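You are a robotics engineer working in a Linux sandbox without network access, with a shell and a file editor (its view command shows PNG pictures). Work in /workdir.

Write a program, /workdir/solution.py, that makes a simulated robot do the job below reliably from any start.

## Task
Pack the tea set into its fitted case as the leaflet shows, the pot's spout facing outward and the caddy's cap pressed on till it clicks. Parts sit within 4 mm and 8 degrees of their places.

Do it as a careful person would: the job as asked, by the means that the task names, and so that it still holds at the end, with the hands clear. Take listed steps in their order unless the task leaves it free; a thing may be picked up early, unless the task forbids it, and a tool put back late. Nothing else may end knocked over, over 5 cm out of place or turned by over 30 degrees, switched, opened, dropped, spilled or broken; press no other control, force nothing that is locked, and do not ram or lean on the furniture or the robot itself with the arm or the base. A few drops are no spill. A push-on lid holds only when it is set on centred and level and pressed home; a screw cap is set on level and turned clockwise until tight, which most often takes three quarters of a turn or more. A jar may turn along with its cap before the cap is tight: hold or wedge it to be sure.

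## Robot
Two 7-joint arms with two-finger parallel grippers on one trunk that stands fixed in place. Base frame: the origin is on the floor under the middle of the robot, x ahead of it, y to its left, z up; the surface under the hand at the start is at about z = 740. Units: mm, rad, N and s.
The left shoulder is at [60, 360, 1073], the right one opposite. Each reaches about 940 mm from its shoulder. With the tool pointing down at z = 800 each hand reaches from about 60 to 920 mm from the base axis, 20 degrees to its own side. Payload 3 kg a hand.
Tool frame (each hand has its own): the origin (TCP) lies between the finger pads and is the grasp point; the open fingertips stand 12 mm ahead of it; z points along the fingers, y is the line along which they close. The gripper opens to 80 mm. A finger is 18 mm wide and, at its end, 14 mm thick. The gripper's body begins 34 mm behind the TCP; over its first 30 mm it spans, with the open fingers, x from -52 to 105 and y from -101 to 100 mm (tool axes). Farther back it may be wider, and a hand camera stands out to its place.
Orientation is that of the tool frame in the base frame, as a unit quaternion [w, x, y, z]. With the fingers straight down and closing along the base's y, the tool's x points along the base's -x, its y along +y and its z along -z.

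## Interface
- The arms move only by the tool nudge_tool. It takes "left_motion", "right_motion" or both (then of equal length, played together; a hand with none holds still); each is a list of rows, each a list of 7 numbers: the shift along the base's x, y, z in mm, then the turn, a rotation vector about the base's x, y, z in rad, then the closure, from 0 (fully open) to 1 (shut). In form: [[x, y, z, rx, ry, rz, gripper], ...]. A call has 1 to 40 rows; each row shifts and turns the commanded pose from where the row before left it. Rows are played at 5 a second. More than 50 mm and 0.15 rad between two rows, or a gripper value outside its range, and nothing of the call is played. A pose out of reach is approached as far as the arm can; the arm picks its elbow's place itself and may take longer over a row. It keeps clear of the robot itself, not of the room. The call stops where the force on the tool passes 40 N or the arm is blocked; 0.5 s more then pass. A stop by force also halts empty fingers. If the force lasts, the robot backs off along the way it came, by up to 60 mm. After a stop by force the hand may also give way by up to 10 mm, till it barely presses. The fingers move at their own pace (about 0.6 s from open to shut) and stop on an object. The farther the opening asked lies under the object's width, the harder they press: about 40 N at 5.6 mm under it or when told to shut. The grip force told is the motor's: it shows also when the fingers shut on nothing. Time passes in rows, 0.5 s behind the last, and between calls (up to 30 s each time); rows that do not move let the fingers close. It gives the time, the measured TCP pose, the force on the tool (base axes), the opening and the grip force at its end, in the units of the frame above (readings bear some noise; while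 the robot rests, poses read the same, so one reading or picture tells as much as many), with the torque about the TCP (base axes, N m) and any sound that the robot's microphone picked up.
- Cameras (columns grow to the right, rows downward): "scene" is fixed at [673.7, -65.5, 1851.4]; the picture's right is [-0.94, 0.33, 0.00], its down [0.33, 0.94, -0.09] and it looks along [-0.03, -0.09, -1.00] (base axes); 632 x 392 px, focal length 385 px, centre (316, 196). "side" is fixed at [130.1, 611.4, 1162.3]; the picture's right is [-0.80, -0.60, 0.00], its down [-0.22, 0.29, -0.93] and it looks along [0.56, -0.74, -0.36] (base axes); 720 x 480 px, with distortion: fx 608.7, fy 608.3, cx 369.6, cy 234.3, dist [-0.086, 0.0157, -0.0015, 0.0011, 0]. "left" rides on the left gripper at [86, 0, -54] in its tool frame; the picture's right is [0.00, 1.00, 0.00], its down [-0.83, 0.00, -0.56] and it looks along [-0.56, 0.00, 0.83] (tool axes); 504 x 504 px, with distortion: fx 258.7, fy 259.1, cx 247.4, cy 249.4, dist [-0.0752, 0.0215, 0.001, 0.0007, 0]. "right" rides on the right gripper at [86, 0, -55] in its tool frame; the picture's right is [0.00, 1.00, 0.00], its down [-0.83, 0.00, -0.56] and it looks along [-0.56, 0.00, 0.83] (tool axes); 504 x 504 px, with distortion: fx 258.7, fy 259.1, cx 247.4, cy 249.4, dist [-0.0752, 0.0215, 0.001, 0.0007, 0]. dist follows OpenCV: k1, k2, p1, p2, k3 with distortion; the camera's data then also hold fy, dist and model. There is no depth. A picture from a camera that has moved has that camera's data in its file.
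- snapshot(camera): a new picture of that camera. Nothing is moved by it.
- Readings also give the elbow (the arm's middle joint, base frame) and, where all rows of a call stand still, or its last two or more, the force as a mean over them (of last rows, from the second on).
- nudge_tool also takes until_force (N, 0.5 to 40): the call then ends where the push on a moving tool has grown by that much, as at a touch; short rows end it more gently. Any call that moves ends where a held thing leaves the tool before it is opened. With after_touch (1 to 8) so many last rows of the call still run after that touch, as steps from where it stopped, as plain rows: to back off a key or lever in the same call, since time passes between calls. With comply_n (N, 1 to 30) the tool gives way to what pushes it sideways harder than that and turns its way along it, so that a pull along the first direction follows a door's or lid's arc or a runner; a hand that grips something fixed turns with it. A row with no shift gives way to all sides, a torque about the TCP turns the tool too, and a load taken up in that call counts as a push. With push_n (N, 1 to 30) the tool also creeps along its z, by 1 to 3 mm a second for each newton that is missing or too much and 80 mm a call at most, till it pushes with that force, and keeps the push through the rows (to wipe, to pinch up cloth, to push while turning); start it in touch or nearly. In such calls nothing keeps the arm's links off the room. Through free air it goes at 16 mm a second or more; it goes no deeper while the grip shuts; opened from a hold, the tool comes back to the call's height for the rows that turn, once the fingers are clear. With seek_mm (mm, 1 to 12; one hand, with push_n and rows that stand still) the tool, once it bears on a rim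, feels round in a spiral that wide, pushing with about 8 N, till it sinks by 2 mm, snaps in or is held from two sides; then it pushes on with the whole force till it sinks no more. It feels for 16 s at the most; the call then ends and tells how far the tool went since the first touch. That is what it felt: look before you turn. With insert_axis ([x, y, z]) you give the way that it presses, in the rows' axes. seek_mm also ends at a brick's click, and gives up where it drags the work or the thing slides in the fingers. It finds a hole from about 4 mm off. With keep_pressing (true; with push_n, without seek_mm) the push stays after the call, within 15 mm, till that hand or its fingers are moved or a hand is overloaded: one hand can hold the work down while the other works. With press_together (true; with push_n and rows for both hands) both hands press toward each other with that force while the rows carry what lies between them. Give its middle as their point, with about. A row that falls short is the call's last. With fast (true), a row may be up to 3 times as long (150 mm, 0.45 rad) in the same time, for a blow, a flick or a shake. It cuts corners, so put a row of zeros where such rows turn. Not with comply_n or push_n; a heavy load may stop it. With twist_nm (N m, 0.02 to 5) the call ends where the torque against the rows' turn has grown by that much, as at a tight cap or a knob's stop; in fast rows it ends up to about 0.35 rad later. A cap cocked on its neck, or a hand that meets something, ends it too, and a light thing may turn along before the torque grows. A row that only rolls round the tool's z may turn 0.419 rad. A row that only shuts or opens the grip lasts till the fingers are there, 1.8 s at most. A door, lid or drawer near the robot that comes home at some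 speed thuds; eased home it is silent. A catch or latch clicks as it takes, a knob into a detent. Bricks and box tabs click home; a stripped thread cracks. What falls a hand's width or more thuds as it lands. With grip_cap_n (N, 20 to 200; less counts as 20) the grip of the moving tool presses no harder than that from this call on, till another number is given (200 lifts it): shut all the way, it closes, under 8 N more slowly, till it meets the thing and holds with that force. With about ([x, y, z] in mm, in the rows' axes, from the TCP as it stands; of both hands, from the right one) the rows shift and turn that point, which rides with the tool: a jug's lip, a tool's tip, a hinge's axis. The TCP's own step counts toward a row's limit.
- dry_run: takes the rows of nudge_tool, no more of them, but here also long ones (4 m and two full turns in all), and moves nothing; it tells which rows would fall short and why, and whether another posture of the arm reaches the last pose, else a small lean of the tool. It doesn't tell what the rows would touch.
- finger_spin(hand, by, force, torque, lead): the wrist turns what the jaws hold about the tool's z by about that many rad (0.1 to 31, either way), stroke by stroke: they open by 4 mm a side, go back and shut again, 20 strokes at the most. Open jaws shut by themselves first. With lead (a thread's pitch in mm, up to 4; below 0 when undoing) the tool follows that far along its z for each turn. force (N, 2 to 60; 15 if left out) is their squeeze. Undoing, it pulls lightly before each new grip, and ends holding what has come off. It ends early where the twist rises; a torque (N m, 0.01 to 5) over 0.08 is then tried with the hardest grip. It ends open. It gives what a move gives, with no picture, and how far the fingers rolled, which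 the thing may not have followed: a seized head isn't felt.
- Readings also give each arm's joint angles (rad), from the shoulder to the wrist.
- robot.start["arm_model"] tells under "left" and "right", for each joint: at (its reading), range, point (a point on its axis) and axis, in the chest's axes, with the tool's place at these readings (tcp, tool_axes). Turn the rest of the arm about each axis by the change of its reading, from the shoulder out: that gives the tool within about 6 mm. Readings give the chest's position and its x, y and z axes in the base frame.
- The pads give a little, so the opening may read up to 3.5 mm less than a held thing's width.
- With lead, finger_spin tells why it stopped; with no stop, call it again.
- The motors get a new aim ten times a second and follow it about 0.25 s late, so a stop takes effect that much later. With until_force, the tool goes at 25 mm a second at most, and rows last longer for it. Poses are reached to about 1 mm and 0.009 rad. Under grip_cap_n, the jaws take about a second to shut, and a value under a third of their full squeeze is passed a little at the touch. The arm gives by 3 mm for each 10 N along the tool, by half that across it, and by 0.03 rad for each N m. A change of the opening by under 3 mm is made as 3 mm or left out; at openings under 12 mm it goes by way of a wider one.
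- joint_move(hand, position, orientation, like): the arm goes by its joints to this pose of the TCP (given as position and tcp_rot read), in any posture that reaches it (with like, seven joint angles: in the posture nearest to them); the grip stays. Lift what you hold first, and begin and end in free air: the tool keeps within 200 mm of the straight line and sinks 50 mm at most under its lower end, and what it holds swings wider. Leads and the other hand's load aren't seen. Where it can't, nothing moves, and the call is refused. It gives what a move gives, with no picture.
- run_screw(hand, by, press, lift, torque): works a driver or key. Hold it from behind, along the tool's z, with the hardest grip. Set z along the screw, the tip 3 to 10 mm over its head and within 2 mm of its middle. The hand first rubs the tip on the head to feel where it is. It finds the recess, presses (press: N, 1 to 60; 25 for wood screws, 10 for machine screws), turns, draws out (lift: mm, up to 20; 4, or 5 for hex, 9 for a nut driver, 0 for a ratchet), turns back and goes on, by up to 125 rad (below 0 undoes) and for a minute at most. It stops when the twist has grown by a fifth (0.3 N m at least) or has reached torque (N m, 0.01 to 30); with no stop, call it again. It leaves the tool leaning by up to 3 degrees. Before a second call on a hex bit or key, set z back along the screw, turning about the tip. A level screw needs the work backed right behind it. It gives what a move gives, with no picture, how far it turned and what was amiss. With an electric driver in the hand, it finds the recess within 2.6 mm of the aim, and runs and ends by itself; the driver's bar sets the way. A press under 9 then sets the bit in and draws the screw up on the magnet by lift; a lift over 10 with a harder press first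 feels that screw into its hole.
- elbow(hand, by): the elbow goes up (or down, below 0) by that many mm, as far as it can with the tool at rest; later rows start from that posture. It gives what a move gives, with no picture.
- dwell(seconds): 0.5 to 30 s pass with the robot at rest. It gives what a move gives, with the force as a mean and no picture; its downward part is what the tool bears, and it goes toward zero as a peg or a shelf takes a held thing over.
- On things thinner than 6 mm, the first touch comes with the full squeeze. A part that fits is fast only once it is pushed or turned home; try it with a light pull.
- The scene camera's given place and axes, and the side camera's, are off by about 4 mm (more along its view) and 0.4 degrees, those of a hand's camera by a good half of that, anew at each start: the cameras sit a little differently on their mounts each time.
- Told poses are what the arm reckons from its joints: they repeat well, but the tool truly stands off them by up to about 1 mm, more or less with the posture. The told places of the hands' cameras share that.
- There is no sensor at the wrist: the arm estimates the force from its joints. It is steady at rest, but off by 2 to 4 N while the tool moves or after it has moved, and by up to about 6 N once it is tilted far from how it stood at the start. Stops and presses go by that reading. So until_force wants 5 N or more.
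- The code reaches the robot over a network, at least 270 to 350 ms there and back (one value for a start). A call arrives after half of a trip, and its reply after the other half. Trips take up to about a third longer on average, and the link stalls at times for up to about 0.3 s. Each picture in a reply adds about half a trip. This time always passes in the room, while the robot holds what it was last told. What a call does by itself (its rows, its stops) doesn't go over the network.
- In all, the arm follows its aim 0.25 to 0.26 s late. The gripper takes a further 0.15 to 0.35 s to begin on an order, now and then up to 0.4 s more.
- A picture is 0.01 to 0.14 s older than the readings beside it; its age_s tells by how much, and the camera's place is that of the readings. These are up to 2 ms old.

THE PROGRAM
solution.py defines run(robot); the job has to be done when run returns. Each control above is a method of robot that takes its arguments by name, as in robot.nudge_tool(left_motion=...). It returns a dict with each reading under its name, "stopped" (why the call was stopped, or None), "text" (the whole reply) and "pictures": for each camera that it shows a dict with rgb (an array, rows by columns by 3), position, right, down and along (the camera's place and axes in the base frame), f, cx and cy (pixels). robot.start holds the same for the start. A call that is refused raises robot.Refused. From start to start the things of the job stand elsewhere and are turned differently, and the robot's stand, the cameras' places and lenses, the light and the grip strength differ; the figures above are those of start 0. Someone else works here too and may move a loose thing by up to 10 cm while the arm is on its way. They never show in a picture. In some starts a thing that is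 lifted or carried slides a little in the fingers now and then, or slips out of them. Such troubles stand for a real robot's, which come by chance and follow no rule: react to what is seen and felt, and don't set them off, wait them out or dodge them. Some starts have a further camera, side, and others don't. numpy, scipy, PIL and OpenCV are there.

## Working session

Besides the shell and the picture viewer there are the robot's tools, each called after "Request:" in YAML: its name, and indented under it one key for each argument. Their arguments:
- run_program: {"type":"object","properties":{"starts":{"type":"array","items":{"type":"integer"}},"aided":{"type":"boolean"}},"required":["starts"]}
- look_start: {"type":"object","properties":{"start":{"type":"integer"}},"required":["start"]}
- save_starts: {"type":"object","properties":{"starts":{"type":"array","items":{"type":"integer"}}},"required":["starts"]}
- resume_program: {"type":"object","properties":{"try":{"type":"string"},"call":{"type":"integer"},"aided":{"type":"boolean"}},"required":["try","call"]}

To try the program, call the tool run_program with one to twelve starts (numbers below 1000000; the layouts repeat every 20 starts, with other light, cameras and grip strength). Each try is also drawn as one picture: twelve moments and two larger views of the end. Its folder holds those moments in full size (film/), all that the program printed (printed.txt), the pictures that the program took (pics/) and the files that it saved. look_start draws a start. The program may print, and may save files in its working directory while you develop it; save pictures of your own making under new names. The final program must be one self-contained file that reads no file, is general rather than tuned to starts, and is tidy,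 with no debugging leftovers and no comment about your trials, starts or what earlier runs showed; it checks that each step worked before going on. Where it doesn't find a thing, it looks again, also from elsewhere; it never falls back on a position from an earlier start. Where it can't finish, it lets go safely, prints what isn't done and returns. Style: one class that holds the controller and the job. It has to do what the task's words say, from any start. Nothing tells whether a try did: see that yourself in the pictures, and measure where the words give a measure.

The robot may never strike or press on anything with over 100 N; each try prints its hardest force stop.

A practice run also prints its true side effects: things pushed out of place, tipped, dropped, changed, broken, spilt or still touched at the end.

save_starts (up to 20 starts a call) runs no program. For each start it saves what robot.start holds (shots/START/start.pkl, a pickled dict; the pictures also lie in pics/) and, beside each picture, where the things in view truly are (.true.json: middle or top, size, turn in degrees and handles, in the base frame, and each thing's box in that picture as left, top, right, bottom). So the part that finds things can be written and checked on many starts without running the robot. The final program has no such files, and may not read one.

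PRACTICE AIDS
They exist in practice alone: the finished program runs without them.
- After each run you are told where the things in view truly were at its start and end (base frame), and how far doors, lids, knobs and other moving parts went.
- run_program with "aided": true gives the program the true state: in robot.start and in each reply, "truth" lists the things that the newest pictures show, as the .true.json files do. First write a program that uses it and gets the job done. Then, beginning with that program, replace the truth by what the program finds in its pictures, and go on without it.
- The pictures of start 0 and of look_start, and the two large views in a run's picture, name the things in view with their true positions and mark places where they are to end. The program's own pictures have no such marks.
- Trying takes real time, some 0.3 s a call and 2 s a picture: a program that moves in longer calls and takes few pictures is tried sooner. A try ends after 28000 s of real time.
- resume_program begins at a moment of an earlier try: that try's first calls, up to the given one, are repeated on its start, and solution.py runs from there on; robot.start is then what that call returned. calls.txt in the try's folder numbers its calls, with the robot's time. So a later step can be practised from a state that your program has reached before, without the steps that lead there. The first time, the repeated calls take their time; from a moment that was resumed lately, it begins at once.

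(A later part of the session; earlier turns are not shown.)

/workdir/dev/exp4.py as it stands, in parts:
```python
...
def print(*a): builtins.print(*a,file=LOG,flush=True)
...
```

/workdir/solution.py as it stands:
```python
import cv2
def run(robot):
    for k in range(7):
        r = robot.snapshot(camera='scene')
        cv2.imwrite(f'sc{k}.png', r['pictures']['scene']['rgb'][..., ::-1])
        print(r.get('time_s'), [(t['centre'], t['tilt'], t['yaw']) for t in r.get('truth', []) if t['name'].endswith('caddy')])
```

```bash
cd /workdir && for s in 45 54; do echo "== $s"; grep -n "sieve\|jug\|inplace #[0-9]* [13] \|PRINT" runs/028_start$s/log.txt | cut -c1-170 | head -24; done; echo == 42; grep -n -A22 "plan 15 tongs.*direct" runs/028_start42/log.txt | tail -60 | cut -c1-170 | grep -v "case #" | head -50
```

```text
== 45
2:  94.2 found cup0.73 cup0.66 cup0.73 cup0.68 jug0.78 lid0.78 pot0.65 cap0.82 cad0.72 sau0.84 sau0.82 sau0.81 sau0.64 sie0.67 bru0.82 inf0.63 ton0.76 missing []
18: 178.9 plan 1 jug right direct c0.9 lean 0 0 tilt 0 0 w51 open 67 head 90 90 call 95
20: 188.3 plan 1 jug right direct c0.9 lean 0 0 tilt 0 0 w51 open 67 head 90 90 call 101
30: 241.0   inplace #42 1 True True e0.85 c0.74 s0.83 mm763 [ 52.3 -28.7 -27.8] t0.4 y-90
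31: 241.0 PACKED 2 jug [ 52.3 -28.7 -27.8] t0.4 y-90 | truth d[0.3 0.3 0.5] t0 y-90.0 cpu 56
48: 312.7 plan 3 sieve right direct c3.2 lean 23 0 tilt 23 0 w54 open 70 head 91 90 call 164
50: 324.6 plan 3 sieve right direct c3.4 lean 23 0 tilt 23 0 w54 open 70 head 88 90 call 171
60: 365.6   inplace #60 3 True True e0.83 c0.86 s0.80 mm378 [ 51.3 -28.3  17.8] t0.5 y0
61: 365.6 PACKED 4 sieve [ 51.3 -28.3  17.8] t0.5 y0 | truth d[ 0.5 -0.2  1.2] t0 y-50.0 cpu 63
97: 480.6 PRINT Setback: the cap is not where it was.
120: 581.7   inplace #85 3 False False e0.33 c0.20 s0.11 mm938 [ 54.3 -28.2  20.4] t1.9 y0
121: 581.7 PRINT The sieve no longer sits right.
124: 598.7   inplace #89 3 False False e0.25 c0.28 s0.10 mm640 [ 54.1 -27.8  25.8] t23.5 y-1
127: 614.5 refound [('sieve', '[752.8  53.1 762.7] t180.0 y-6', 0.46, '| truth d[-8.2  1.1 -6.4] t164 y-75.0')] []
131: 648.8 plan 6 sieve left RELAY [370.7  25.1 846. ] c62.7 lean 27 84 tilt 180 69 w54 open 70 head -201 -135 call 338
136: 664.8 plan 6 sieve left RELAY [370.7  25.1 846. ] c62.9 lean 27 84 tilt 180 69 w54 open 70 head -201 -135 call 348
148: 741.5 refound [('sieve', '[381.7  43.7 740.5] t0.0 y-2', 0.72, '| truth d[-0.3 -0.3  0.6] t0 y-74.0')] []
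149: 750.3 plan 6 sieve right direct c2.4 lean 0 0 tilt 0 0 w54 open 70 head 103 105 call 380
151: 758.5 plan 6 sieve right direct c2.4 lean 0 0 tilt 0 0 w54 open 70 head 104 105 call 384
161: 797.0   inplace #108 3 True True e0.83 c0.80 s0.80 mm379 [ 51.7 -29.   17.8] t0.3 y0
162: 797.0 PACKED 7 sieve [ 51.7 -29.   17.8] t0.3 y0 | truth d[-0.1 -0.2  1.1] t0 y-72.0 cpu 137
329:1464.5   inplace #183 3 True True e0.78 c0.75 s0.77 mm929 [ 50.6 -27.8  17.5] t0.3 y-0
335:1472.5 PRINT The tea set is packed.
== 54
2:  96.8 found cup0.67 cup0.71 cup0.68 cup0.81 jug0.79 lid0.85 pot0.73 cap0.81 cad0.82 sau0.81 sau0.80 sau0.72 sau0.86 sie0.73 bru0.78 inf0.66 ton0.74 missing []
18: 176.3 plan 1 jug right direct c0.9 lean 0 0 tilt 0 0 w51 open 67 head 88 90 call 92
20: 185.1 plan 1 jug right direct c0.9 lean 0 0 tilt 0 0 w51 open 67 head 90 90 call 98
30: 239.1   inplace #41 1 True True e0.90 c0.87 s0.88 mm742 [ 52.1 -28.2 -27.8] t0.3 y-90
31: 239.1 PACKED 2 jug [ 52.1 -28.2 -27.8] t0.3 y-90 | truth d[ 0.3 -0.1  0.7] t0 y-90.0 cpu 51
48: 310.8 plan 3 sieve right direct c2.1 lean 0 0 tilt 0 0 w54 open 70 head 45 45 call 163
50: 317.3 plan 3 sieve right direct c2.1 lean 0 0 tilt 0 0 w54 open 70 head 44 45 call 167
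62: 359.1   inplace #59 3 True True e0.85 c0.91 s0.82 mm375 [ 51.9 -28.1  17.5] t0.3 y0
63: 359.1 PACKED 4 sieve [ 51.9 -28.1  17.5] t0.3 y0 | truth d[0.3 0.1 1. ] t0 y-8.0 cpu 59
113: 531.1   inplace #81 3 False False e0.33 c0.14 s0.09 mm967 [ 54.5 -29.   20. ] t1.0 y0
114: 531.1 PRINT The sieve no longer sits right.
117: 543.4   inplace #82 3 False True e0.31 c0.15 s0.10 mm743 [ 54.  -28.1  18.5] t3.6 y0
120: 559.3 refound [('sieve', '[ 729.7 -102.2  768.1] t166.9 y1', 0.6, '| truth d[ 0.1 -0.3  0.3] t167 y-125.0')] []
121: 559.3 plan 6 sieve right RELAY [370.6 -53.  836.1] c58.1 lean 18 78 tilt 167 71 w54 open 70 head 182 135 call 303
123: 591.8 plan 6 sieve right RELAY [370.6 -53.  836.2] c58.2 lean 18 78 tilt 168 72 w54 open 70 head 180 135 call 310
134: 667.7 refound [('sieve', '[389.9 -60.4 740.5] t0.0 y2', 0.78, '| truth d[-0.1 -0.4  0.6] t0 y-97.0')] []
135: 667.7 plan 6 sieve right direct c2.4 lean 0 0 tilt 0 0 w54 open 70 head 92 90 call 341
137: 681.3 plan 6 sieve right direct c2.4 lean 0 0 tilt 0 0 w54 open 70 head 92 90 call 345
147: 720.0   inplace #102 3 True True e0.86 c0.91 s0.82 mm373 [ 51.5 -28.2  17.8] t0.5 y-0
148: 720.0 PACKED 7 sieve [ 51.5 -28.2  17.8] t0.5 y-0 | truth d[0.1 0.  1.4] t0 y-99.0 cpu 117
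310:1355.8   inplace #174 3 True True e0.84 c0.78 s0.83 mm989 [ 51.5 -27.8  17.8] t0.2 y-1
316:1362.6 PRINT The tea set is packed.
== 42
246:1037.3 plan 15 tongs right direct c11.0 lean 20 20 tilt 0 0 w14 open 30 head 100 90 call 525
247-1049.2   study #140 True [ 371.  -354.1  740.5] t0.0 y-79 s0.51 e0.84 | truth d[-0.   0.9  1. ] t0 y-79.0
248:1049.2 plan 15 tongs right direct c11.0 lean 20 20 tilt 0 0 w14 open 30 head 101 90 call 532
249-1057.3   study #141 True [ 371.3 -354.7  740.2] t0.0 y-79 s0.58 e0.76 | truth d[0.3 0.3 0.7] t0 y-79.0
250-1062.7   study #142 True [ 371.3 -355.2  740.7] t0.0 y-79 s0.42 e0.81 | truth d[ 0.3 -0.2  1.2] t0 y-79.0
251-1064.8   gap 12.9
252-1076.5   load #143 [ 0.2 -0.1 -0.2 -0.1 -0.2  0.2] e0.81 gap 12.9 err [ -0.2   0.2 -26.7  -0.2  -0.5   0.2]
254-1079.0   load #144 [ 0.  -0.1 -0.2 -0.  -0.1  0.1] e0.83 gap 12.9 err [  0.2   0.1 -16.4  -0.3  -0.5  -0. ]
256-1083.2   load #145 [-0.1  0.  -0.  -0.   0.  -0.1] e0.76 gap 12.9 err [ 0.6 -0.2 -5.5 -0.1 -0.1 -0.1]
257-1083.2   tipping [-0.  0. -0.]
258-1083.2   release [-0.6  0.2  5.5 -0.2 -0.1  0. ] [0.7, -1.6, 1.8] call 549
260-1100.6   inplace #146 15 True True e0.80 c0.91 s0.79 mm1235 [-77.3  68.8 -12. ] t0.4 y-87
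261-1100.6 PACKED 16 tongs [-77.3  68.8 -12. ] t0.4 y-87 | truth d[-0.1 -0.1  0.7] t0 y-87.0 cpu 168
262-1100.6 -- attempt at call 560 [ 10 -39 -21 151 -14  66  -1] [ 157  -58 -105  115  -66   63   23]
263-1100.6 plan 16 brush right direct c6.1 lean 0 0 tilt 0 0 w14 open 30 head 90 90 call 561
264-1111.9   study #150 True [ 471.5 -330.3  749.2] t0.0 y-90 s0.79 e0.84 | truth d[-0.5 -0.3  0.7] t0 y-90.0
265-1111.9 plan 16 brush right direct c6.1 lean 0 0 tilt 0 0 w14 open 30 head 90 90 call 568
266-1119.8   study #151 True [ 471.6 -330.   749.3] t0.0 y-90 s0.71 e0.76 | truth d[-0.4 -0.1  0.8] t0 y-90.0
267-1125.3   study #152 True [ 472.  -330.5  750.1] t0.0 y-90 s0.70 e0.75 | truth d[ 0.  -0.5  1.6] t0 y-90.0
268-1127.2   gap 12.9
269-1134.1   load #153 [ 0.3 -0.1  0.4 -0.  -0.1  0.3] e0.71 gap 12.9 err [  0.4  -0.3 -27.8   0.6   0.1   0.2]
```

```bash
cd /workdir && sed -n 100,120p runs/028_start45/log.txt | cut -c1-200; echo; sed -n 94,113p runs/028_start54/log.txt | cut -c1-200; echo; for d in runs/028_start*; do echo $(basename $d) $(grep "plan 6 cap" $d/log.txt | tail -1 | grep -o "cap.*call") $(grep "snap" $d/log.txt | head -1 | cut -d' ' -f5- | cut -c1-110); done; grep -n "tongs" runs/028_start42/log.txt | tail -8 | cut -c1-160; grep -B4 -A8 "no longer" runs/028_start42/log.txt | cut -c1-160
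```

```text
 495.6   near [ 669.8 -310.2  757.4] #78 []
 495.6 refound [('cap', '[ 598.8 -347.7  749.8] t0.0 y-1', 0.75, '')] []
 495.6 plan 6 cap right direct c4.1 lean 0 0 tilt 0 0 w45 open 61 head 89 90 call 264
 506.1   study #79 True [ 599.1 -347.9  749.8] t0.0 y-1 s0.78 e0.84 
 506.1 plan 6 cap right direct c4.1 lean 0 0 tilt 0 0 w45 open 61 head 89 90 call 268
 514.1   study #80 True [ 599.1 -348.1  749.8] t0.0 y-2 s0.83 e0.90 
 519.4   study #81 True [ 599.1 -348.1  749.5] t0.0 y-2 s0.83 e0.91 
 521.9   gap 44.5
 529.1   load #82 [ 0.2  0.1  0.1  0.   0.1 -0. ] e0.92 gap 44.5 err [  1.5   0.5 -26.1   0.4   0.4  -0.1]
 529.1   case #82 True [-0.1 -0.   0.2  0.   0.  -0. ]
 531.8   load #83 [-0.3  0.   0.   0.   0.1 -0. ] e0.90 gap 44.5 err [  0.    0.1 -16.1   0.1  -0.1   0.4]
 531.8   case #83 True [ 0.  -0.   0.1 -0.   0.   0. ]
 546.8    stop 294 right None [626.1, -100.1, 820.9] [0.4, 0.0, 20.1] gap 44.5 ['heard: snap']
 549.5   pressed True [2.0, -0.5, 0.5]
 550.9   release [-0.4 -0.   1.3 -0.1 -0.3  0.1] [2.2, -0.8, 0.9] call 296
 558.1   case #84 True [ 0.4 -0.1 -0.   0.  -0.  -0. ]
 558.1   inplace #84 6 True True e0.70 c0.95 s0.65 mm182 [  51.  -102.5   22.5] t2.6 y-0
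 558.1 PACKED 7 cap [  51.  -102.5   22.5] t2.6 y-0  cpu 79
 558.1 -- attempt at call 301 [  8 -39 -19 152 -13  66  -2] [ 29  25  -5 111   3  44 -68]
 581.7   case #85 True [-0.1  0.3 -0.2  0.   0.   0. ]
 581.7   inplace #85 3 False False e0.33 c0.20 s0.11 mm938 [ 54.3 -28.2  20.4] t1.9 y0

 455.6 -- attempt at call 239 [ 31  33   4  95  -2  52 -39] [  4 -38 -16 152 -11  66  -4]
 461.6 plan 6 cap right direct c4.2 lean 0 0 tilt 0 0 w45 open 61 head 14 15 call 241
 468.4   study #72 True [ 669.7 -390.2  750.1] t0.0 y-2 s0.81 e0.87 
 468.4 plan 6 cap right direct c4.1 lean 0 0 tilt 0 0 w45 open 61 head 13 15 call 245
 476.2   study #73 True [ 669.7 -390.2  750.1] t0.0 y-3 s0.80 e0.87 
 481.5   study #74 True [ 669.8 -390.1  749.8] t0.0 y-3 s0.83 e0.91 
 484.0   gap 43.9
 490.9   load #75 [ 0.1  0.1  0.   0.   0.2 -0. ] e0.92 gap 43.9 err [  0.7  -0.2 -24.9   0.   -0.5  -0.1]
 490.9   case #75 True [-0.   0.1 -0.2  0.   0.  -0.1]
 493.6   load #76 [ 0.2  0.  -0.2  0.   0.  -0. ] e0.91 gap 43.9 err [ -0.2   0.  -16.6  -0.1  -0.    0.3]
 493.6   case #76 True [ 0.3 -0.  -0.  -0.   0.  -0. ]
 502.8    stop 265 right None [626.0, -200.2, 823.3] [-2.2, -0.6, 11.9] gap 43.9 ['heard: snap']
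 505.2   pressed True [-0.3, -0.2, 1.0]
 506.7   release [-0.2  0.4  0.9 -0.3 -0.2 -0.3] [-0.2, 0.0, -0.1] call 267
 513.6   case #77 True [-0.2  0.   0.  -0.  -0.   0.1]
 513.6   inplace #77 6 True True e0.71 c0.96 s0.66 mm178 [  52.2 -100.5   21.2] t0.9 y0
 513.6 PACKED 7 cap [  52.2 -100.5   21.2] t0.9 y0  cpu 73
 513.6 -- attempt at call 272 [  3 -38 -15 152 -11  66  -4] [ 27  20 -12 119   6  41  -3]
 531.1   case #78 True [ 0.2  0.1 -0.1  0.   0.  -0. ]
 531.1   inplace #81 3 False False e0.33 c0.14 s0.09 mm967 [ 54.5 -29.   20. ] t1.0 y0

028_start42 cap right direct c4.1 lean 0 0 tilt 0 0 w45 open 61 head 45 45 call stop 291 right None [625.1, -99.8, 822.2] [-0.6, -2.3, 23.1] gap 44.4 ['heard: snap']
028_start43 cap right direct c4.2 lean 0 0 tilt 0 0 w45 open 61 head 39 45 call stop 265 right None [625.0, -150.6, 822.1] [-2.4, -1.9, 12.7] gap 44.5 ['heard: snap']
028_start44 cap right direct c4.2 lean 0 0 tilt 0 0 w45 open 61 head 71 75 call stop 279 right None [677.6, -199.9, 820.7] [-2.5, -0.8, 19.2] gap 44.5 ['heard: snap']
028_start45 cap right direct c4.1 lean 0 0 tilt 0 0 w45 open 61 head 89 90 call stop 294 right None [626.1, -100.1, 820.9] [0.4, 0.0, 20.1] gap 44.5 ['heard: snap']
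028_start46 cap right direct c4.3 lean 0 0 tilt 0 0 w45 open 61 head 13 15 call stop 309 right None [625.0, -199.8, 822.3] [-3.8, -1.7, 15.9] gap 44.2 ['heard: snap']
028_start47 cap right direct c4.1 lean 0 0 tilt 0 0 w45 open 61 head 27 30 call stop 295 right None [625.5, -149.6, 822.7] [-1.2, -0.4, 16.3] gap 44.0 ['heard: snap']
028_start48 cap right direct c4.3 lean 0 0 tilt 0 0 w45 open 61 head 31 30 call stop 265 right None [675.3, -100.3, 821.5] [-3.5, 0.4, 12.5] gap 44.1 ['heard: snap']
028_start49 cap right direct c5.4 lean 0 0 tilt 0 0 w45 open 61 head 34 45 call stop 267 right None [725.8, -250.5, 822.1] [0.2, -0.3, 11.8] gap 44.1 ['heard: snap']
028_start50 cap right direct c4.2 lean 0 0 tilt 0 0 w45 open 61 head 25 30 call stop 328 right None [625.1, -50.2, 821.9] [-1.7, 0.7, 12.0] gap 44.2 ['heard: snap']
028_start54 cap right direct c4.1 lean 0 0 tilt 0 0 w45 open 61 head 13 15 call stop 265 right None [626.0, -200.2, 823.3] [-2.2, -0.6, 11.9] gap 43.9 ['heard: snap']
028_start55 cap right direct c4.5 lean 0 0 tilt 0 0 w45 open 61 head 49 30 call stop 271 right None [726.1, -149.9, 821.9] [-4.9, 2.4, 20.9] gap 44.2 ['heard: snap']
028_start59
246:1037.3 plan 15 tongs right direct c11.0 lean 20 20 tilt 0 0 w14 open 30 head 100 90 call 525
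248:1049.2 plan 15 tongs right direct c11.0 lean 20 20 tilt 0 0 w14 open 30 head 101 90 call 532
261:1100.6 PACKED 16 tongs [-77.3  68.8 -12. ] t0.4 y-87 | truth d[-0.1 -0.1  0.7] t0 y-87.0 cpu 168
287:1181.1 PRINT The tongs no longer sits right.
291:1198.2 PACKED 17 tongs [-79.3  68.8 -11.2] t5.8 y-88 | truth d[-0.8  0.1  1.9] t0 y-87.0 cpu 178
1181.1   inplace #162 9 True True e0.70 c0.86 s0.68 mm666 [-18.2 101.5 -18.4] t1.7 y-118
1181.1   inplace #161 10 True True e0.70 c0.87 s0.69 mm798 [-20.1  35.1 -17.4] t1.9 y-1
1181.1   inplace #159 14 True True e0.85 c0.90 s0.83 mm896 [-19.9 -67.7  -3.8] t0.4 y-0
1181.1   inplace #161 15 True False e0.69 c0.72 s0.57 mm1196 [-78.1  68.6  -6.4] t7.7 y-88
1181.1 PRINT The tongs no longer sits right.
1181.1   inplace #159 16 True True e0.77 c0.73 s0.74 mm490 [-76.9 -70.2 -10.9] t2.0 y-91
1198.2   case #163 True [ 0.8  0.5  0.2 -0.   0.   0.3]
1198.2   inplace #163 15 True True e0.68 c0.92 s0.57 mm769 [-79.3  68.8 -11.2] t5.8 y-88
1198.2 PACKED 17 tongs [-79.3  68.8 -11.2] t5.8 y-88 | truth d[-0.8  0.1  1.9] t0 y-87.0 cpu 178
1198.2 refound [] []
1203.5 PRINT The tea set is packed.
```

```bash
cd /workdir && cat dev/hops.py; cat dev/press_head.py | head -60; for d in runs/025_start* runs/016_start*; do echo $(basename $d) $(grep -c "sieve no longer" $d/log.txt) $(grep "plan 6 cap" $d/log.txt | tail -1 | grep -o "cap.*call") $(grep "snap" $d/log.txt | head -1 | cut -d' ' -f5- | cut -c1-110); done
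```

```text
exec(open('/workdir/dev/rl.py').read())
import glob
for d in sorted(sum((glob.glob(f'/workdir/runs/{p}_start*') for p in sys.argv[1:]), [])):
    S = shots(d.split('/')[-1]); last = {}; out = []
    for i, s in enumerate(S):
        for t in s['truth'] or []:
            k = t['name'].split()[-1]; n = dict(caddy=0, jug=1, pot=2, sieve=3, infuser=4, lid=5).get(k)
            if n is not None and s['packed'] > n:
                if k in last:
                    dy = (t['yaw'] - last[k]['yaw'] + 180) % 360 - 180; dp = np.linalg.norm(np.subtract(t['centre'], last[k]['centre']))
                    if abs(dy) > 2 or dp > 2.5: out.append('%s@%d(%+d,%d)' % (k, s['packed'], dy, dp))
                last[k] = t
    print(d.split('/')[-1], S[-1]['packed'], ' '.join(out))
import numpy as np
def rows(*dz, g=1): return [[0, 0, d, 0, 0, 0, g] if np.isscalar(d) else [*d, 0, 0, 0, g] for d in dz]
LAST = [None]
def show(robot, tag, r, always=True):
    s = robot.snapshot(camera='right')
    T = {t['name'].split()[-1]: (*[int(x) for x in t['centre']], t['tilt'], int(t['yaw'])) for t in s['truth']}
    now = (T.get('sieve'), T.get('jug'), T.get('caddy'))
    if always or now != LAST[0]: print(tag, s.get('time_s'), 'SNAP' if 'snap' in r['text'] else '', r['right_position'], r['right_wrist_force'], 'S', now[0], 'J', now[1], 'C', now[2])
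    LAST[0] = now
025_start0 0 cap right direct c4.6 lean 0 0 tilt 0 0 w45 open 61 head 17 30 call stop 265 right None [724.7, -250.4, 821.1] [-4.0, 0.0, 15.7] gap 44.3 ['heard: snap']
025_start1 0 cap right direct c4.3 lean 0 0 tilt 0 0 w45 open 61 head 38 30 call stop 269 right None [626.1, -50.2, 822.6] [0.8, 2.2, 20.4] gap 43.8 ['heard: snap']
025_start10 0 cap right direct c4.3 lean 0 0 tilt 0 0 w45 open 61 head 30 30 call stop 312 right None [626.4, -50.1, 819.9] [-1.3, -1.7, 16.9] gap 43.9 ['heard: snap']
025_start11 0 cap right direct c4.1 lean 0 0 tilt 0 0 w45 open 61 head 40 45 call stop 265 right None [625.8, -150.5, 824.4] [-1.4, -0.7, 12.1] gap 44.0 ['heard: snap']
025_start12 0 cap right direct c4.1 lean 0 0 tilt 0 0 w45 open 61 head 40 45 call stop 275 right None [675.4, -200.6, 818.8] [-2.3, -1.7, 18.4] gap 44.2 ['heard: snap']
025_start13 0 cap right direct c4.2 lean 0 0 tilt 0 0 w45 open 61 head 11 30 call stop 304 right None [624.4, -199.6, 824.1] [-0.4, 1.2, 12.8] gap 43.9 ['heard: snap']
025_start15 0 cap right direct c4.5 lean 0 0 tilt 0 0 w45 open 61 head 62 60 call stop 271 right None [726.2, -150.7, 823.2] [-1.8, 0.4, 16.6] gap 44.1 ['heard: snap']
025_start16 0 cap right direct c4.3 lean 0 0 tilt 0 0 w45 open 61 head 12 15 call stop 269 right None [675.8, -100.3, 822.0] [-3.7, 0.0, 17.8] gap 43.9 ['heard: snap']
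025_start17 0 cap right direct c4.2 lean 0 0 tilt 0 0 w45 open 61 head 13 15 call stop 271 right None [627.2, -100.2, 820.8] [-0.4, -2.9, 18.4] gap 44.0 ['heard: snap']
025_start18 0 cap right direct c5.0 lean 0 0 tilt 0 0 w45 open 61 head 34 45 call stop 292 right None [726.3, -149.4, 822.4] [-0.4, -2.2, 13.8] gap 44.1 ['heard: snap']
025_start19 0 cap right direct c4.2 lean 0 0 tilt 0 0 w45 open 61 head 7 -0 call stop 332 right None [676.3, -200.7, 821.3] [-1.8, 0.4, 16.3] gap 44.0 ['heard: snap']
025_start4 0 cap right direct c4.2 lean 0 0 tilt 0 0 w45 open 61 head 13 15 call stop 275 right None [675.3, -200.0, 822.4] [-3.0, 2.2, 19.5] gap 43.8 ['heard: snap']
016_start1 0 cap right direct c4.4 lean 0 0 tilt 0 0 w45 open 61 head 40 45 call stop 277 right None [626.6, -50.1, 822.0] [-5.9, -2.0, 20.9] gap 44.0 ['heard: snap']
016_start10 0 cap right direct c4.4 lean 0 0 tilt 0 0 w45 open 61 head 30 30 call stop 318 right None [626.4, -48.8, 819.3] [-1.9, -2.8, 14.8] gap 44.2 ['heard: snap']
016_start14 1 cap right direct c4.3 lean 0 0 tilt 0 0 w45 open 61 head 17 30 call stop 276 right None [627.1, -198.8, 821.7] [-7.3, -1.1, 18.7] gap 44.3 ['heard: snap']
016_start17 0 cap right direct c4.5 lean 0 0 tilt 0 0 w45 open 61 head 12 15 call stop 270 right None [626.4, -100.1, 821.5] [-5.6, -2.9, 19.0] gap 44.0 ['heard: snap']
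016_start2 1 cap right direct c4.3 lean 0 0 tilt 0 0 w45 open 61 head 44 45 call stop 314 right None [625.5, -99.6, 823.7] [-4.5, -6.5, 17.4] gap 44.1 ['heard: snap']
016_start4 0 cap right direct c4.3 lean 0 0 tilt 0 0 w45 open 61 head 16 15 call stop 327 right None [674.2, -200.0, 824.5] [-6.6, 0.2, 18.4] gap 43.8 ['heard: snap']
016_start7 0 cap right direct c4.3 lean 0 0 tilt 0 0 w45 open 61 head 44 45 call stop 307 right None [625.8, -149.6, 819.2] [-4.3, -2.3, 16.6] gap 44.2 ['heard: snap']
016_start8 0 cap right direct c4.4 lean 0 0 tilt 0 0 w45 open 61 head 29 30 call stop 420 right None [675.2, -99.4, 824.5] [-5.0, -1.8, 17.1] gap 43.9 ['heard: snap']
```

```bash
cd /workdir && for r in 017_start14 018_start14 019_start14 020_start14 021_start17 022_start17 023_start8 024_start8; do echo "=== $r"; tail -n +11 runs/$r/solution.py | head -24 | cut -c1-150; cut -c1-190 runs/$r/printed.txt | head -12; done 2>&1 | head -190
```

```text
=== 017_start14
        r = robot.nudge_tool(right_motion=rows(-1)); show(robot, 'step', r)
        if 'snap' in r['text']: break
    r = robot.nudge_tool(right_motion=rows(5, 5, 0, 0)); show(robot, 'off', r)
    r = robot.nudge_tool(right_motion=rows(0, 0, g=0.39)); show(robot, 'open', r)
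    r = robot.nudge_tool(right_motion=rows(*[5]*6, g=0.39)); show(robot, 'up', r)
start  [626.8, -199.3, 823.2] [0.3, -0.6, 1.0] S (626, -127, 815, 0, -9) J (625, -127, 788, 0, -90) C (626, -200, 789, 0, -91)
['small clay pot', 'steel infuser', 'clay pot lid', 'pale green serving jug', 'bamboo sieve', 'blue tea caddy', 'pale green tasting cup', 'pale green tasting cup', 'pale green tasting cup', 
step  [626.9, -199.1, 823.1] [0.1, -0.5, 3.0] S (626, -127, 815, 0, -9) J (625, -127, 788, 0, -90) C (626, -200, 789, 0, -91)
step  [626.9, -199.1, 823.0] [-0.6, -0.8, 5.4] S (626, -127, 815, 0, -9) J (625, -127, 788, 0, -90) C (626, -200, 789, 0, -91)
step  [626.9, -199.0, 823.0] [-1.6, -1.0, 7.5] S (626, -127, 815, 0, -9) J (625, -127, 788, 0, -90) C (626, -200, 789, 0, -91)
step  [626.9, -199.0, 822.9] [-2.4, -1.3, 9.4] S (626, -127, 815, 0, -9) J (626, -127, 788, 0, -90) C (626, -200, 789, 0, -91)
step  [627.0, -198.9, 822.9] [-3.2, -1.5, 11.7] S (626, -127, 815, 0, -9) J (626, -127, 788, 0, -90) C (626, -200, 789, 0, -91)
step  [627.1, -198.8, 822.8] [-4.1, -1.7, 13.6] S (627, -127, 815, 0, -9) J (626, -127, 788, 0, -90) C (626, -200, 789, 0, -91)
step  [627.1, -198.6, 822.9] [-5.0, -2.0, 15.7] S (627, -127, 815, 0, -9) J (626, -127, 788, 0, -90) C (626, -200, 789, 0, -91)
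step  [627.2, -198.6, 822.8] [-5.7, -0.4, 17.4] S (627, -127, 815, 0, -9) J (626, -127, 788, 0, -90) C (627, -200, 789, 0, -91)
step  [627.3, -198.5, 822.7] [-6.7, -2.4, 19.4] S (627, -127, 815, 0, -9) J (626, -127, 788, 0, -90) C (627, -199, 789, 0, -91)
step SNAP [627.1, -198.4, 821.7] [-8.5, -0.4, 18.4] S (627, -127, 815, 0, -9) J (626, -127, 788, 0, -90) C (627, -199, 789, 0, -91)
=== 018_start14
[('g jug', [626.0, -127.0, 788.0], 0, -90.0), ('sieve', [632.0, -123.0, 824.0], 33, -27.0)]
start SNAP [627.2, -198.6, 821.6] [-7.3, -1.1, 18.7] S (632, -123, 824, 33, -27) J (626, -127, 788, 0, -90) C (627, -199, 789, 0, -91)
start SNAP [627.2, -198.6, 821.6] [-7.3, -1.1, 18.7] S (632, -123, 824, 33, -27) J (626, -127, 788, 0, -90) C (627, -199, 789, 0, -91)
=== 019_start14
[('g jug', [626.0, -127.0, 788.0], 0, -90.0), ('sieve', [627.0, -127.0, 815.0], 0, -9.0)]
start  [627.4, -198.7, 822.5] [-6.5, -0.7, 19.4] S (627, -127, 815, 0, -9) J (626, -127, 788, 0, -90) C (627, -200, 789, 0, -91)
start  [627.4, -198.7, 822.5] [-6.5, -0.7, 19.4] S (632, -123, 824, 33, -27) J (626, -127, 788, 0, -90) C (627, -200, 789, 0, -91)
=== 020_start14
    for k in range(n):
        r = robot.dwell(seconds=5); show(robot, tag, r, k in (0, n - 1))
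def run(robot):
    r = robot.start; show(robot, 'start', r)
    r = robot.nudge_tool(right_motion=rows(-2, 0)); hold(robot, 'light', 8)
    for k in range(6):
        r = robot.nudge_tool(right_motion=rows((0.15 * r['right_wrist_force'][0], 0.15 * r['right_wrist_force'][1], -1)))
    for k in range(3):
        r = robot.nudge_tool(right_motion=rows((0.15 * r['right_wrist_force'][0], 0.15 * r['right_wrist_force'][1], 0)))
    hold(robot, 'nulled', 12)
    r = robot.nudge_tool(right_motion=rows((1.5, 0, 0))); hold(robot, 'lateral', 12)
start None  [626.8, -199.3, 823.2] [0.3, -0.6, 1.0] S (626, -127, 815, 0, -9) J (625, -127, 788, 0, -90) C (626, -200, 789, 0, -91)
light None  [627.0, -199.0, 823.0] [-0.6, -0.6, 4.6] S (626, -127, 815, 0, -9) J (626, -127, 788, 0, -90) C (626, -200, 789, 0, -91)
light None  [627.1, -199.0, 823.0] [-0.3, -0.4, 4.3] S (627, -127, 815, 0, -9) J (626, -127, 788, 0, -90) C (626, -200, 789, 0, -91)
light None  [627.2, -199.0, 823.0] [0.1, -0.3, 4.3] S (627, -127, 815, 0, -9) J (626, -127, 788, 0, -90) C (627, -200, 789, 0, -91)
light None  [627.2, -199.0, 823.0] [0.3, -0.3, 4.2] S (627, -127, 815, 0, -9) J (626, -127, 788, 0, -90) C (627, -200, 789, 0, -91)
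nulled None  [627.4, -198.9, 822.7] [-0.2, 0.1, 15.4] S (627, -127, 815, 0, -9) J (626, -127, 788, 0, -90) C (627, -200, 789, 0, -91)
nulled None  [627.6, -199.0, 822.7] [0.5, 0.0, 15.2] S (627, -127, 815, 0, -9) J (626, -127, 788, 0, -90) C (627, -200, 789, 0, -90)
nulled None  [627.7, -199.1, 822.7] [0.6, 0.0, 15.2] S (627, -127, 815, 0, -9) J (626, -127, 788, 0, -90) C (627, -200, 789, 0, -90)
lateral None  [628.1, -198.4, 822.5] [-2.5, -0.5, 15.5] S (627, -127, 815, 0, -9) J (626, -127, 788, 0, -90) C (627, -200, 789, 0, -91)
lateral None  [628.3, -198.3, 822.5] [-1.9, -0.2, 15.3] S (627, -127, 815, 0, -9) J (627, -127, 788, 0, -90) C (627, -200, 789, 0, -91)
lateral None  [628.4, -198.3, 822.5] [-1.4, -0.1, 15.0] S (628, -127, 815, 0, -9) J (627, -127, 788, 0, -90) C (628, -199, 789, 0, -91)
lateral None  [628.8, -198.6, 822.6] [0.1, 0.1, 14.4] S (628, -127, 815, 0, -9) J (627, -127, 788, 0, -90) C (628, -199, 789, 0, -91)
=== 021_start17
    r = robot.start
    print([(t['name'][-5:], t['centre'], t['tilt'], t['yaw']) for t in r.get('truth') or [] if t['name'].endswith(('jug', 'sieve'))])
    show(robot, 'start', r)
    r = robot.nudge_tool(right_motion=rows(0, g=1-(r['right_finger_gap']+4.5)/80), grip_cap_n=40); show(robot, 'open', r)
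    g = 1 - r['right_finger_gap']/80
    r = robot.nudge_tool(right_motion=rows(0, g=g)); show(robot, 'open', r)
    for k in range(6):
        r = robot.nudge_tool(right_motion=rows(2, g=g)); show(robot, 'up', r)
[('g jug', [626.0, -27.0, 788.0], 0, -90.0), ('sieve', [626.0, -27.0, 815.0], 0, -93.0)]
start None  [626.1, -27.2, 827.0] [1.3, -2.1, 1.7] S (626, -27, 815, 0, -93) J (626, -27, 788, 0, -90) C (626, -101, 789, 0, 53)
open None  [625.8, -27.4, 825.6] [0.5, -0.5, 0.9] S (626, -27, 815, 0, -94) J (626, -27, 788, 0, -91) C (626, -101, 789, 0, 53)
open None  [625.8, -27.4, 825.6] [0.5, -0.6, 0.7] S (626, -27, 815, 0, -94) J (626, -27, 788, 0, -91) C (626, -101, 789, 0, 53)
up None  [626.1, -27.1, 827.5] [0.6, -1.8, -0.9] S (626, -27, 815, 0, -94) J (626, -27, 788, 0, -91) C (626, -101, 789, 0, 53)
up None  [625.8, -27.1, 829.7] [0.7, 0.0, -0.2] S (626, -27, 815, 0, -94) J (626, -27, 788, 0, -91) C (626, -101, 789, 0, 53)
up None  [625.9, -27.0, 831.4] [1.8, -0.9, -0.9] S (626, -27, 815, 0, -94) J (626, -27, 788, 0, -91) C (626, -101, 789, 0, 53)
up None  [626.0, -27.1, 833.5] [1.4, -1.3, 0.3] S (626, -27, 815, 0, -94) J (626, -27, 788, 0, -91) C (626, -101, 789, 0, 53)
up None  [625.9, -27.3, 835.7] [0.8, -1.6, 0.6] S (626, -27, 815, 0, -94) J (626, -27, 788, 0, -91) C (626, -101, 789, 0, 53)
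up None  [626.0, -27.2, 837.4] [-0.6, 0.7, -0.1] S (626, -27, 815, 0, -94) J (626, -27, 788, 0, -91) C (626, -101, 789, 0, 53)
=== 022_start17
    r = robot.start
    print([(t['name'][-5:], t['centre'], t['tilt'], t['yaw']) for t in r.get('truth') or [] if t['name'].endswith(('jug', 'sieve'))], r['right_finger_
    show(robot, 'start', r)
    show(robot, 'start', r)
[('g jug', [626.0, -27.0, 788.0], 0, -114.0), ('sieve', [625.0, -28.0, 815.0], 0, -116.0)] 57.0
start None  [625.9, -27.2, 825.5] [1.7, -1.2, 1.0] S (625, -28, 815, 0, -116) J (626, -27, 788, 0, -114) C (625, -100, 789, 0, 53)
start None  [625.9, -27.2, 825.5] [1.7, -1.2, 1.0] S (625, -28, 815, 0, -116) J (626, -27, 788, 0, -114) C (625, -100, 789, 0, 53)
=== 023_start8
    for k in range(3): go('zero force', (0, 0, 0), until_force=7)
    for k in range(3): go('force', (0, 0, -3), until_force=7)
    for k in range(3): go('force', (0, 0, 3), until_force=7)
    for k in range(3): go('plain', (0, 0, -3))
    for k in range(3): go('plain', (0, 0, 3))
    for k in range(2): print(robot.dwell(seconds=1)['left_position'])
[675.3, 73.9, 839.6]
up (0, 0, 10) [675.4, 74.2, 849.3] [-0.5, 0.3, 0.8] 
zero (0, 0, 0) [675.3, 74.1, 849.3] [-0.5, 0.1, 1.0] 
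zero (0, 0, 0) [675.3, 74.2, 849.3] [-0.5, 0.2, 0.7] 
zero (0, 0, 0) [675.3, 74.1, 849.3] [-0.5, 0.1, 0.8] 
plain (0, 0.8, 0) [675.3, 74.1, 849.3] [-0.6, -0.1, 0.9] 
plain (0, 0.8, 0) [675.4, 75.2, 849.7] [-0.3, -0.4, 0.0] 
plain (0, 0.8, 0) [675.3, 76.2, 849.2] [-0.8, -0.4, 0.8] 
plain (0, 0.8, 0) [675.5, 77.0, 849.7] [-0.4, 0.4, 1.0] 
plain (0, -0.8, 0) [675.3, 76.3, 849.2] [-0.2, 0.9, 0.1] 
plain (0, -0.8, 0) [675.5, 75.3, 848.8] [-0.4, 0.5, 0.2] 
plain (0, -0.8, 0) [675.3, 74.1, 849.5] [-0.5, 0.5, 0.3] 
=== 024_start8
import numpy as np
from scipy.spatial import cKDTree
from scipy.spatial.transform import Rotation

X, Y, Z = np.eye(3)


# ---------------------------------------------------------------- poses

def pose(position=(0, 0, 0), rotation=None):
    matrix = np.eye(4)
    matrix[:3, 3] = position
    if rotation is not None:
        matrix[:3, :3] = rotation
    return matrix


def turn(axis, degrees):
    return Rotation.from_rotvec(np.radians(degrees) * np.asarray(axis, float)).as_matrix()


def carry(frame, points):
    return np.asarray(points, float) @ frame[:3, :3].T + frame[:3, 3]

[675.2, 74.0, 839.4] [0.004, 0.705, 0.71, -0.002] [674.5 159.3 894.9] [ 0.01 -0.57 -0.82] [ 84.83   0.06 -56.22] [-26.86 -26.77  87.02] None
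[675.2, 73.9, 959.6] [0.004, 0.705, 0.71, -0.002] [ 674.6  159.5 1015.2] [ 0.01 -0.57 -0.82] [ 85.13   0.16 -56.32] [-26.84 -26.79  87.01] None
[645.8, 104.2, 959.5] [0.007, 0.384, 0.923, -0.002] [ 584.7  164.8 1014.8] [ 0.41 -0.4  -0.82] [ 85.24  -0.53 -56.54] [-26.76 -26.66  86.95] None
[615.7, 133.8, 959.4] [0.008, 0.001, 1.0, -0.001] [ 529.   133.4 1014.4] [ 0.57 -0.   -0.82] [ 85.81  -0.68 -56.38] [-26.77 -26.76  87.04] None
[585.4, 163.4, 959.4] [0.006, -0.376, 0.927, 0.003] [ 523.6  102.4 1014.6] [ 0.41  0.4  -0.82] [ 86.09  -0.66 -56.36] [-26.86 -26.75  86.95] None
[555.7, 193.4, 959.4] [0.004, -0.7, 0.714, 0.005] [ 554.7  106.4 1014.5] [ 0.    0.57 -0.82] [ 86.3   -0.64 -56.2 ] [-26.96 -26.6   86.58] None
```

```bash
cd /workdir && sed -n 252,268p runs/028_start54/calls.txt | tr '\n' ';'; cat > solution.py <<'EOF'
import numpy as np
def rows(*dz, g=1): return [[0, 0, d, 0, 0, 0, g] if np.isscalar(d) else [*d, 0, 0, 0, g] for d in dz]
LOG = open('log.txt', 'w'); LAST = [None]
def show(robot, tag, r, always=False):
    s = robot.snapshot(camera='right')
    T = {t['name'].split()[-1]: (*[int(x) for x in t['centre']], t['tilt'], int(t['yaw'])) for t in s['truth']}
    now = (T.get('sieve'), T.get('jug'), T.get('caddy'))
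    if always or now != LAST[0]: print(tag, r['time_s'], 'SNAP' if 'snap' in r['text'] else '', r['right_position'], r['right_wrist_force'], 'S', now[0], 'J', now[1], 'C', now[2], file=LOG, flush=True)
    LAST[0] = now
    return not now[0] or now[0][2] != 815
def run(robot):
    r = robot.start
    if show(robot, 'start', r, True): return
    for k in range(30):
        r = robot.nudge_tool(right_motion=rows(0, 0), push_n=26, comply_n=2)
        if k < 2: print(r['text'][-600:], file=LOG)
        if show(robot, 'push %d' % k, r, k < 3): return
        if r['right_wrist_force'][2] > 4: r = robot.nudge_tool(right_motion=rows(0.45 * r['right_wrist_force'][2], 0))
    for k in range(30):
        f0 = np.array(r['right_wrist_force']); n = 0
        while r['right_wrist_force'][2] < 20 and n < 20:
            a = 0.15 * (np.array(r['right_wrist_force']) - f0); n += 1
            r = robot.nudge_tool(right_motion=rows((a[0], a[1], -1)))
        r = robot.nudge_tool(right_motion=rows(n / 2, n / 2, 0, 0))
        if show(robot, 'steps %d %d' % (k, n), r, k < 3): return
EOF
```

```text
252 484.0 s nudge_tool;253 485.2 s nudge_tool;254 487.1 s nudge_tool;255 490.9 s nudge_tool;256 491.2 s snapshot;257 493.6 s nudge_tool;258 493.9 s snapshot;259 496.0 s nudge_tool;260 498.7 s nudge_tool;261 499.7 s nudge_tool;262 500.7 s nudge_tool;263 501.8 s nudge_tool;264 502.8 s nudge_tool;265 503.8 s nudge_tool;266 505.2 s nudge_tool;267 506.7 s nudge_tool;268 508.1 s nudge_tool;
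```

Request:
resume_program:
  try: "028_start54"
  call: 259
  aided: true

```text
start 54: the program ran to its end; ended at 497 s after 1 calls; force stops 0; side effects: ts cap is still touched; picture: runs/030_start54/film.png
truly, at the start (base frame, mm): small clay pot middle [660.0, 145.0, 775.0], turned -82.0 degrees; steel infuser middle [655.0, 242.0, 768.0], turned 122.0 degrees; clay pot lid middle [578.0, 100.0, 761.0], turned -90.0 degrees; pale green serving jug middle [665.0, -305.0, 778.0], turned -90.0 degrees; bamboo sieve middle [592.0, -511.0, 760.0], turned -9.0 degrees; blue tea caddy middle [670.0, -475.0, 779.0], turned -90.0 degrees; pale green tasting cup middle [575.0, 190.0, 767.0], turned -90.0 degrees; pale green tasting cup middle [546.0, 355.0, 759.0], turned 1.0 degrees; pale green tasting cup middle [580.0, -305.0, 767.0], turned -90.0 degrees; pale green tasting cup middle [585.0, -390.0, 767.0], turned -90.0 degrees; square bamboo saucer middle [495.0, 105.0, 753.0], turned -96.0 degrees; square bamboo saucer middle [490.0, 190.0, 753.0], turned -92.0 degrees; square bamboo saucer middle [347.0, 266.0, 744.0], turned 1.0 degrees; square bamboo saucer middle [495.0, -305.0, 753.0], turned -84.0 degrees; bamboo tongs middle [515.0, -431.0, 756.0], turned -90.0 degrees; bamboo pot brush middle [472.0, -430.0, 756.0], turned -90.0 degrees
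truly, at the end (base frame, mm): small clay pot middle [624.0, -25.0, 785.0], turned -90.0 degrees; steel infuser middle [625.0, -25.0, 800.0], turned 124.0 degrees; clay pot lid middle [625.0, -25.0, 824.0], turned -87.0 degrees; pale green serving jug middle [625.0, -128.0, 788.0], turned -90.0 degrees; bamboo sieve middle [727.0, -102.0, 757.0], turned -125.0 degrees; blue tea caddy middle [625.0, -201.0, 789.0], turned -95.0 degrees; pale green tasting cup middle [575.0, 190.0, 767.0], turned -90.0 degrees; pale green tasting cup middle [546.0, 355.0, 759.0], turned 1.0 degrees; pale green tasting cup middle [580.0, -305.0, 767.0], turned -90.0 degrees; pale green tasting cup middle [585.0, -390.0, 767.0], turned -90.0 degrees; square bamboo saucer middle [495.0, 105.0, 753.0], turned -96.0 degrees; square bamboo saucer middle [490.0, 190.0, 753.0], turned -92.0 degrees; square bamboo saucer middle [347.0, 266.0, 744.0], turned 1.0 degrees; square bamboo saucer middle [495.0, -305.0, 753.0], turned -84.0 degrees; bamboo tongs middle [515.0, -431.0, 756.0], turned -90.0 degrees; bamboo pot brush middle [472.0, -430.0, 756.0], turned -90.0 degrees
```

```bash
cd /workdir; ls runs/030_start54 runs/030_start54/film runs/030_start54/pics | head -40; cat runs/030_start54/log.txt; sed -n 48,96p runs/028_start54/log.txt | cut -c1-170
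```

```text
runs/030_start54:
calls.txt
film
film.png
log.txt
pics
printed.txt
solution.py

runs/030_start54/film:
00_0s.png
01_26s.png
02_46s.png
03_73s.png
04_93s.png
05_158s.png
06_194s.png
07_245s.png
08_288s.png
09_357s.png
10_423s.png
11_497s.png

runs/030_start54/pics:
299_right.json
299_right.png
start 496.0  [625.9, -200.5, 836.5] [1.3, -0.3, 0.9] S (727, -102, 757, 167, -125) J (625, -128, 788, 0, -90) C (625, -201, 789, 0, -95)
 310.8 plan 3 sieve right direct c2.1 lean 0 0 tilt 0 0 w54 open 70 head 45 45 call 163
 317.3   study #53 True [ 592.1 -511.1  749.6] t0.0 y-1 s0.81 e0.84 | truth d[ 0.1 -0.1  0.7] t0 y-9.0
 317.3 plan 3 sieve right direct c2.1 lean 0 0 tilt 0 0 w54 open 70 head 44 45 call 167
 326.3   study #54 True [ 592.1 -511.2  749.8] t0.0 y-2 s0.82 e0.86 | truth d[ 0.1 -0.2  0.9] t0 y-9.0
 331.6   study #55 True [ 591.9 -511.3  749.7] t0.0 y1 s0.84 e0.87 | truth d[-0.1 -0.3  0.8] t0 y-9.0
 334.1   gap 52.8
 342.3   load #56 [-0.1  0.1  0.1 -0.  -0.1 -0. ] e0.86 gap 52.8 err [  0.9   0.4 -27.1  -0.4   0.2   0.4]
 342.3   case #56 True [-0.1  0.1 -0.2  0.  -0.  -0.1]
 344.9   load #57 [-0.  0.  0. -0. -0. -0.] e0.86 gap 52.8 err [ -0.3   0.7 -16.7   0.2  -0.1  -0.2]
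 344.9   case #57 True [-0.2  0.   0.   0.  -0.  -0. ]
 347.0   load #58 [-0.  0.  0. -0. -0. -0.] e0.86 gap 52.8 err [ -0.3  -0.3 -16.4   0.1  -0.1   0.3]
 347.0   case #58 True [ 0.1  0.1 -0.1  0.  -0.   0. ]
 351.9   release [0.1 0.2 0.4 0.4 0.2 0.3] [-0.4, -0.8, -0.9] call 184
 359.1   case #59 True [ 0.1  0.   0.   0.  -0.   0. ]
 359.1   inplace #59 3 True True e0.85 c0.91 s0.82 mm375 [ 51.9 -28.1  17.5] t0.3 y0
 359.1 PACKED 4 sieve [ 51.9 -28.1  17.5] t0.3 y0 | truth d[0.3 0.1 1. ] t0 y-8.0 cpu 59
 359.1 -- attempt at call 189 [ -3 -37 -10 152  -6  65  -8] [ 24  23  -2 114   1  44 -23]
 366.7 plan 4 infuser left direct c3.4 lean 0 0 tilt 0 0 w41 open 57 head -61 -60 call 191
 370.7   study #60 True [654.7 241.6 749.6] t0.0 y-2 s0.71 e0.75 | truth d[-0.3 -0.4  0.8] t0 y122.0
 370.7 plan 4 infuser left direct c3.4 lean 0 0 tilt 0 0 w41 open 57 head -62 -60 call 194
 380.1   study #61 True [654.7 241.7 749.8] t0.0 y-2 s0.71 e0.82 | truth d[-0.3 -0.3  1. ] t0 y122.0
 385.6   study #62 True [655.  241.5 749.7] t0.0 y-3 s0.67 e0.78 | truth d[-0.  -0.5  0.9] t0 y122.0
 388.2   gap 40.0
 395.5   load #63 [-0.5 -0.2  0.2 -0.  -0.2 -0. ] e0.81 gap 40.0 err [  0.4   0.2 -43.1   0.4   0.4   0.3]
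 395.5   case #63 True [-0.  -0.3  0.2  0.  -0.   0.1]
 398.2   load #64 [-0.2 -0.1  0.1  0.  -0.1  0. ] e0.81 gap 40.0 err [  0.    0.3 -34.    0.    0.2  -0.1]
 398.2   case #64 True [-0.1  0.1  0.2  0.  -0.  -0. ]
 404.7   release [ 0.5 -0.2  0.8  0.2  0.4  0.2] [0.8, -1.3, -1.0] call 209
 411.6   case #65 True [ 0.3  0.  -0.   0.  -0.   0. ]
 411.6   inplace #65 4 True True e0.84 c0.87 s0.79 mm226 [52.1 75.4 -5.9] t0.1 y-0
 411.6 PACKED 5 infuser [52.1 75.4 -5.9] t0.1 y-0 | truth d[0.3 0.5 1.1] t0 y123.0 cpu 65
 411.6 -- attempt at call 214 [ 32  34   3  94  -2  52 -24] [  4 -38 -16 152 -11  66  -4]
 411.6 plan 5 lid left direct c1.8 lean 0 0 tilt 0 0 w13 open 29 head -78 -75 call 215
 419.1   study #66 True [577.7  99.9 749.9] t0.0 y-3 s0.83 e0.90 | truth d[-0.3 -0.1  1. ] t0 y-90.0
 419.1 plan 5 lid left direct c1.8 lean 0 0 tilt 0 0 w13 open 29 head -78 -75 call 219
 427.4   study #67 True [577.8  99.8 750. ] t0.0 y-3 s0.78 e0.84 | truth d[-0.2 -0.2  1.1] t0 y-90.0
 432.7   study #68 True [577.8 100.4 750. ] t0.0 y-2 s0.73 e0.85 | truth d[-0.2  0.4  1.1] t0 y-90.0
 434.8   gap 12.0
 441.5   load #69 [ 0.1 -0.1  0.1 -0.   0.   0. ] e0.74 gap 12.0 err [  0.6  -0.5 -21.4   0.2  -0.    0.2]
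 441.5   case #69 True [-0.3 -0.3 -0.1  0.  -0.   0. ]
 444.2   load #70 [ 0. -0. -0. -0. -0.  0.] e0.75 gap 12.0 err [  0.1   0.  -11.5   0.2  -0.    0.2]
 444.2   case #70 True [-0.1 -0.  -0.1  0.  -0.  -0. ]
 448.7   release [-0.2  0.2  0.8 -0.   0.1 -0. ] [0.3, -1.1, 0.3] call 234
 455.6   case #71 True [ 0.1  0.3 -0.  -0.  -0.  -0. ]
 455.6   inplace #71 5 True True e0.78 c0.89 s0.72 mm190 [51.9 74.6 25. ] t0.0 y0
 455.6 PACKED 6 lid [51.9 74.6 25. ] t0.0 y0 | truth d[-0.  -0.4  0.7] t0 y-87.0 cpu 69
 455.6 -- attempt at call 239 [ 31  33   4  95  -2  52 -39] [  4 -38 -16 152 -11  66  -4]
 461.6 plan 6 cap right direct c4.2 lean 0 0 tilt 0 0 w45 open 61 head 14 15 call 241
 468.4   study #72 True [ 669.7 -390.2  750.1] t0.0 y-2 s0.81 e0.87 
```

```bash
cd /workdir && python3 -c "
import cv2, numpy as np
I=[cv2.imread('runs/030_start54/film/'+n) for n in ('09_357s.png','10_423s.png','11_497s.png')]
print([i.shape for i in I])
h=min(i.shape[0] for i in I)
cv2.imwrite('view/a.jpg', np.hstack([cv2.resize(i,None,fx=420/i.shape[0],fy=420/i.shape[0]) for i in I]))"
```

```text
[(400, 640, 3), (400, 640, 3), (400, 640, 3)]
```

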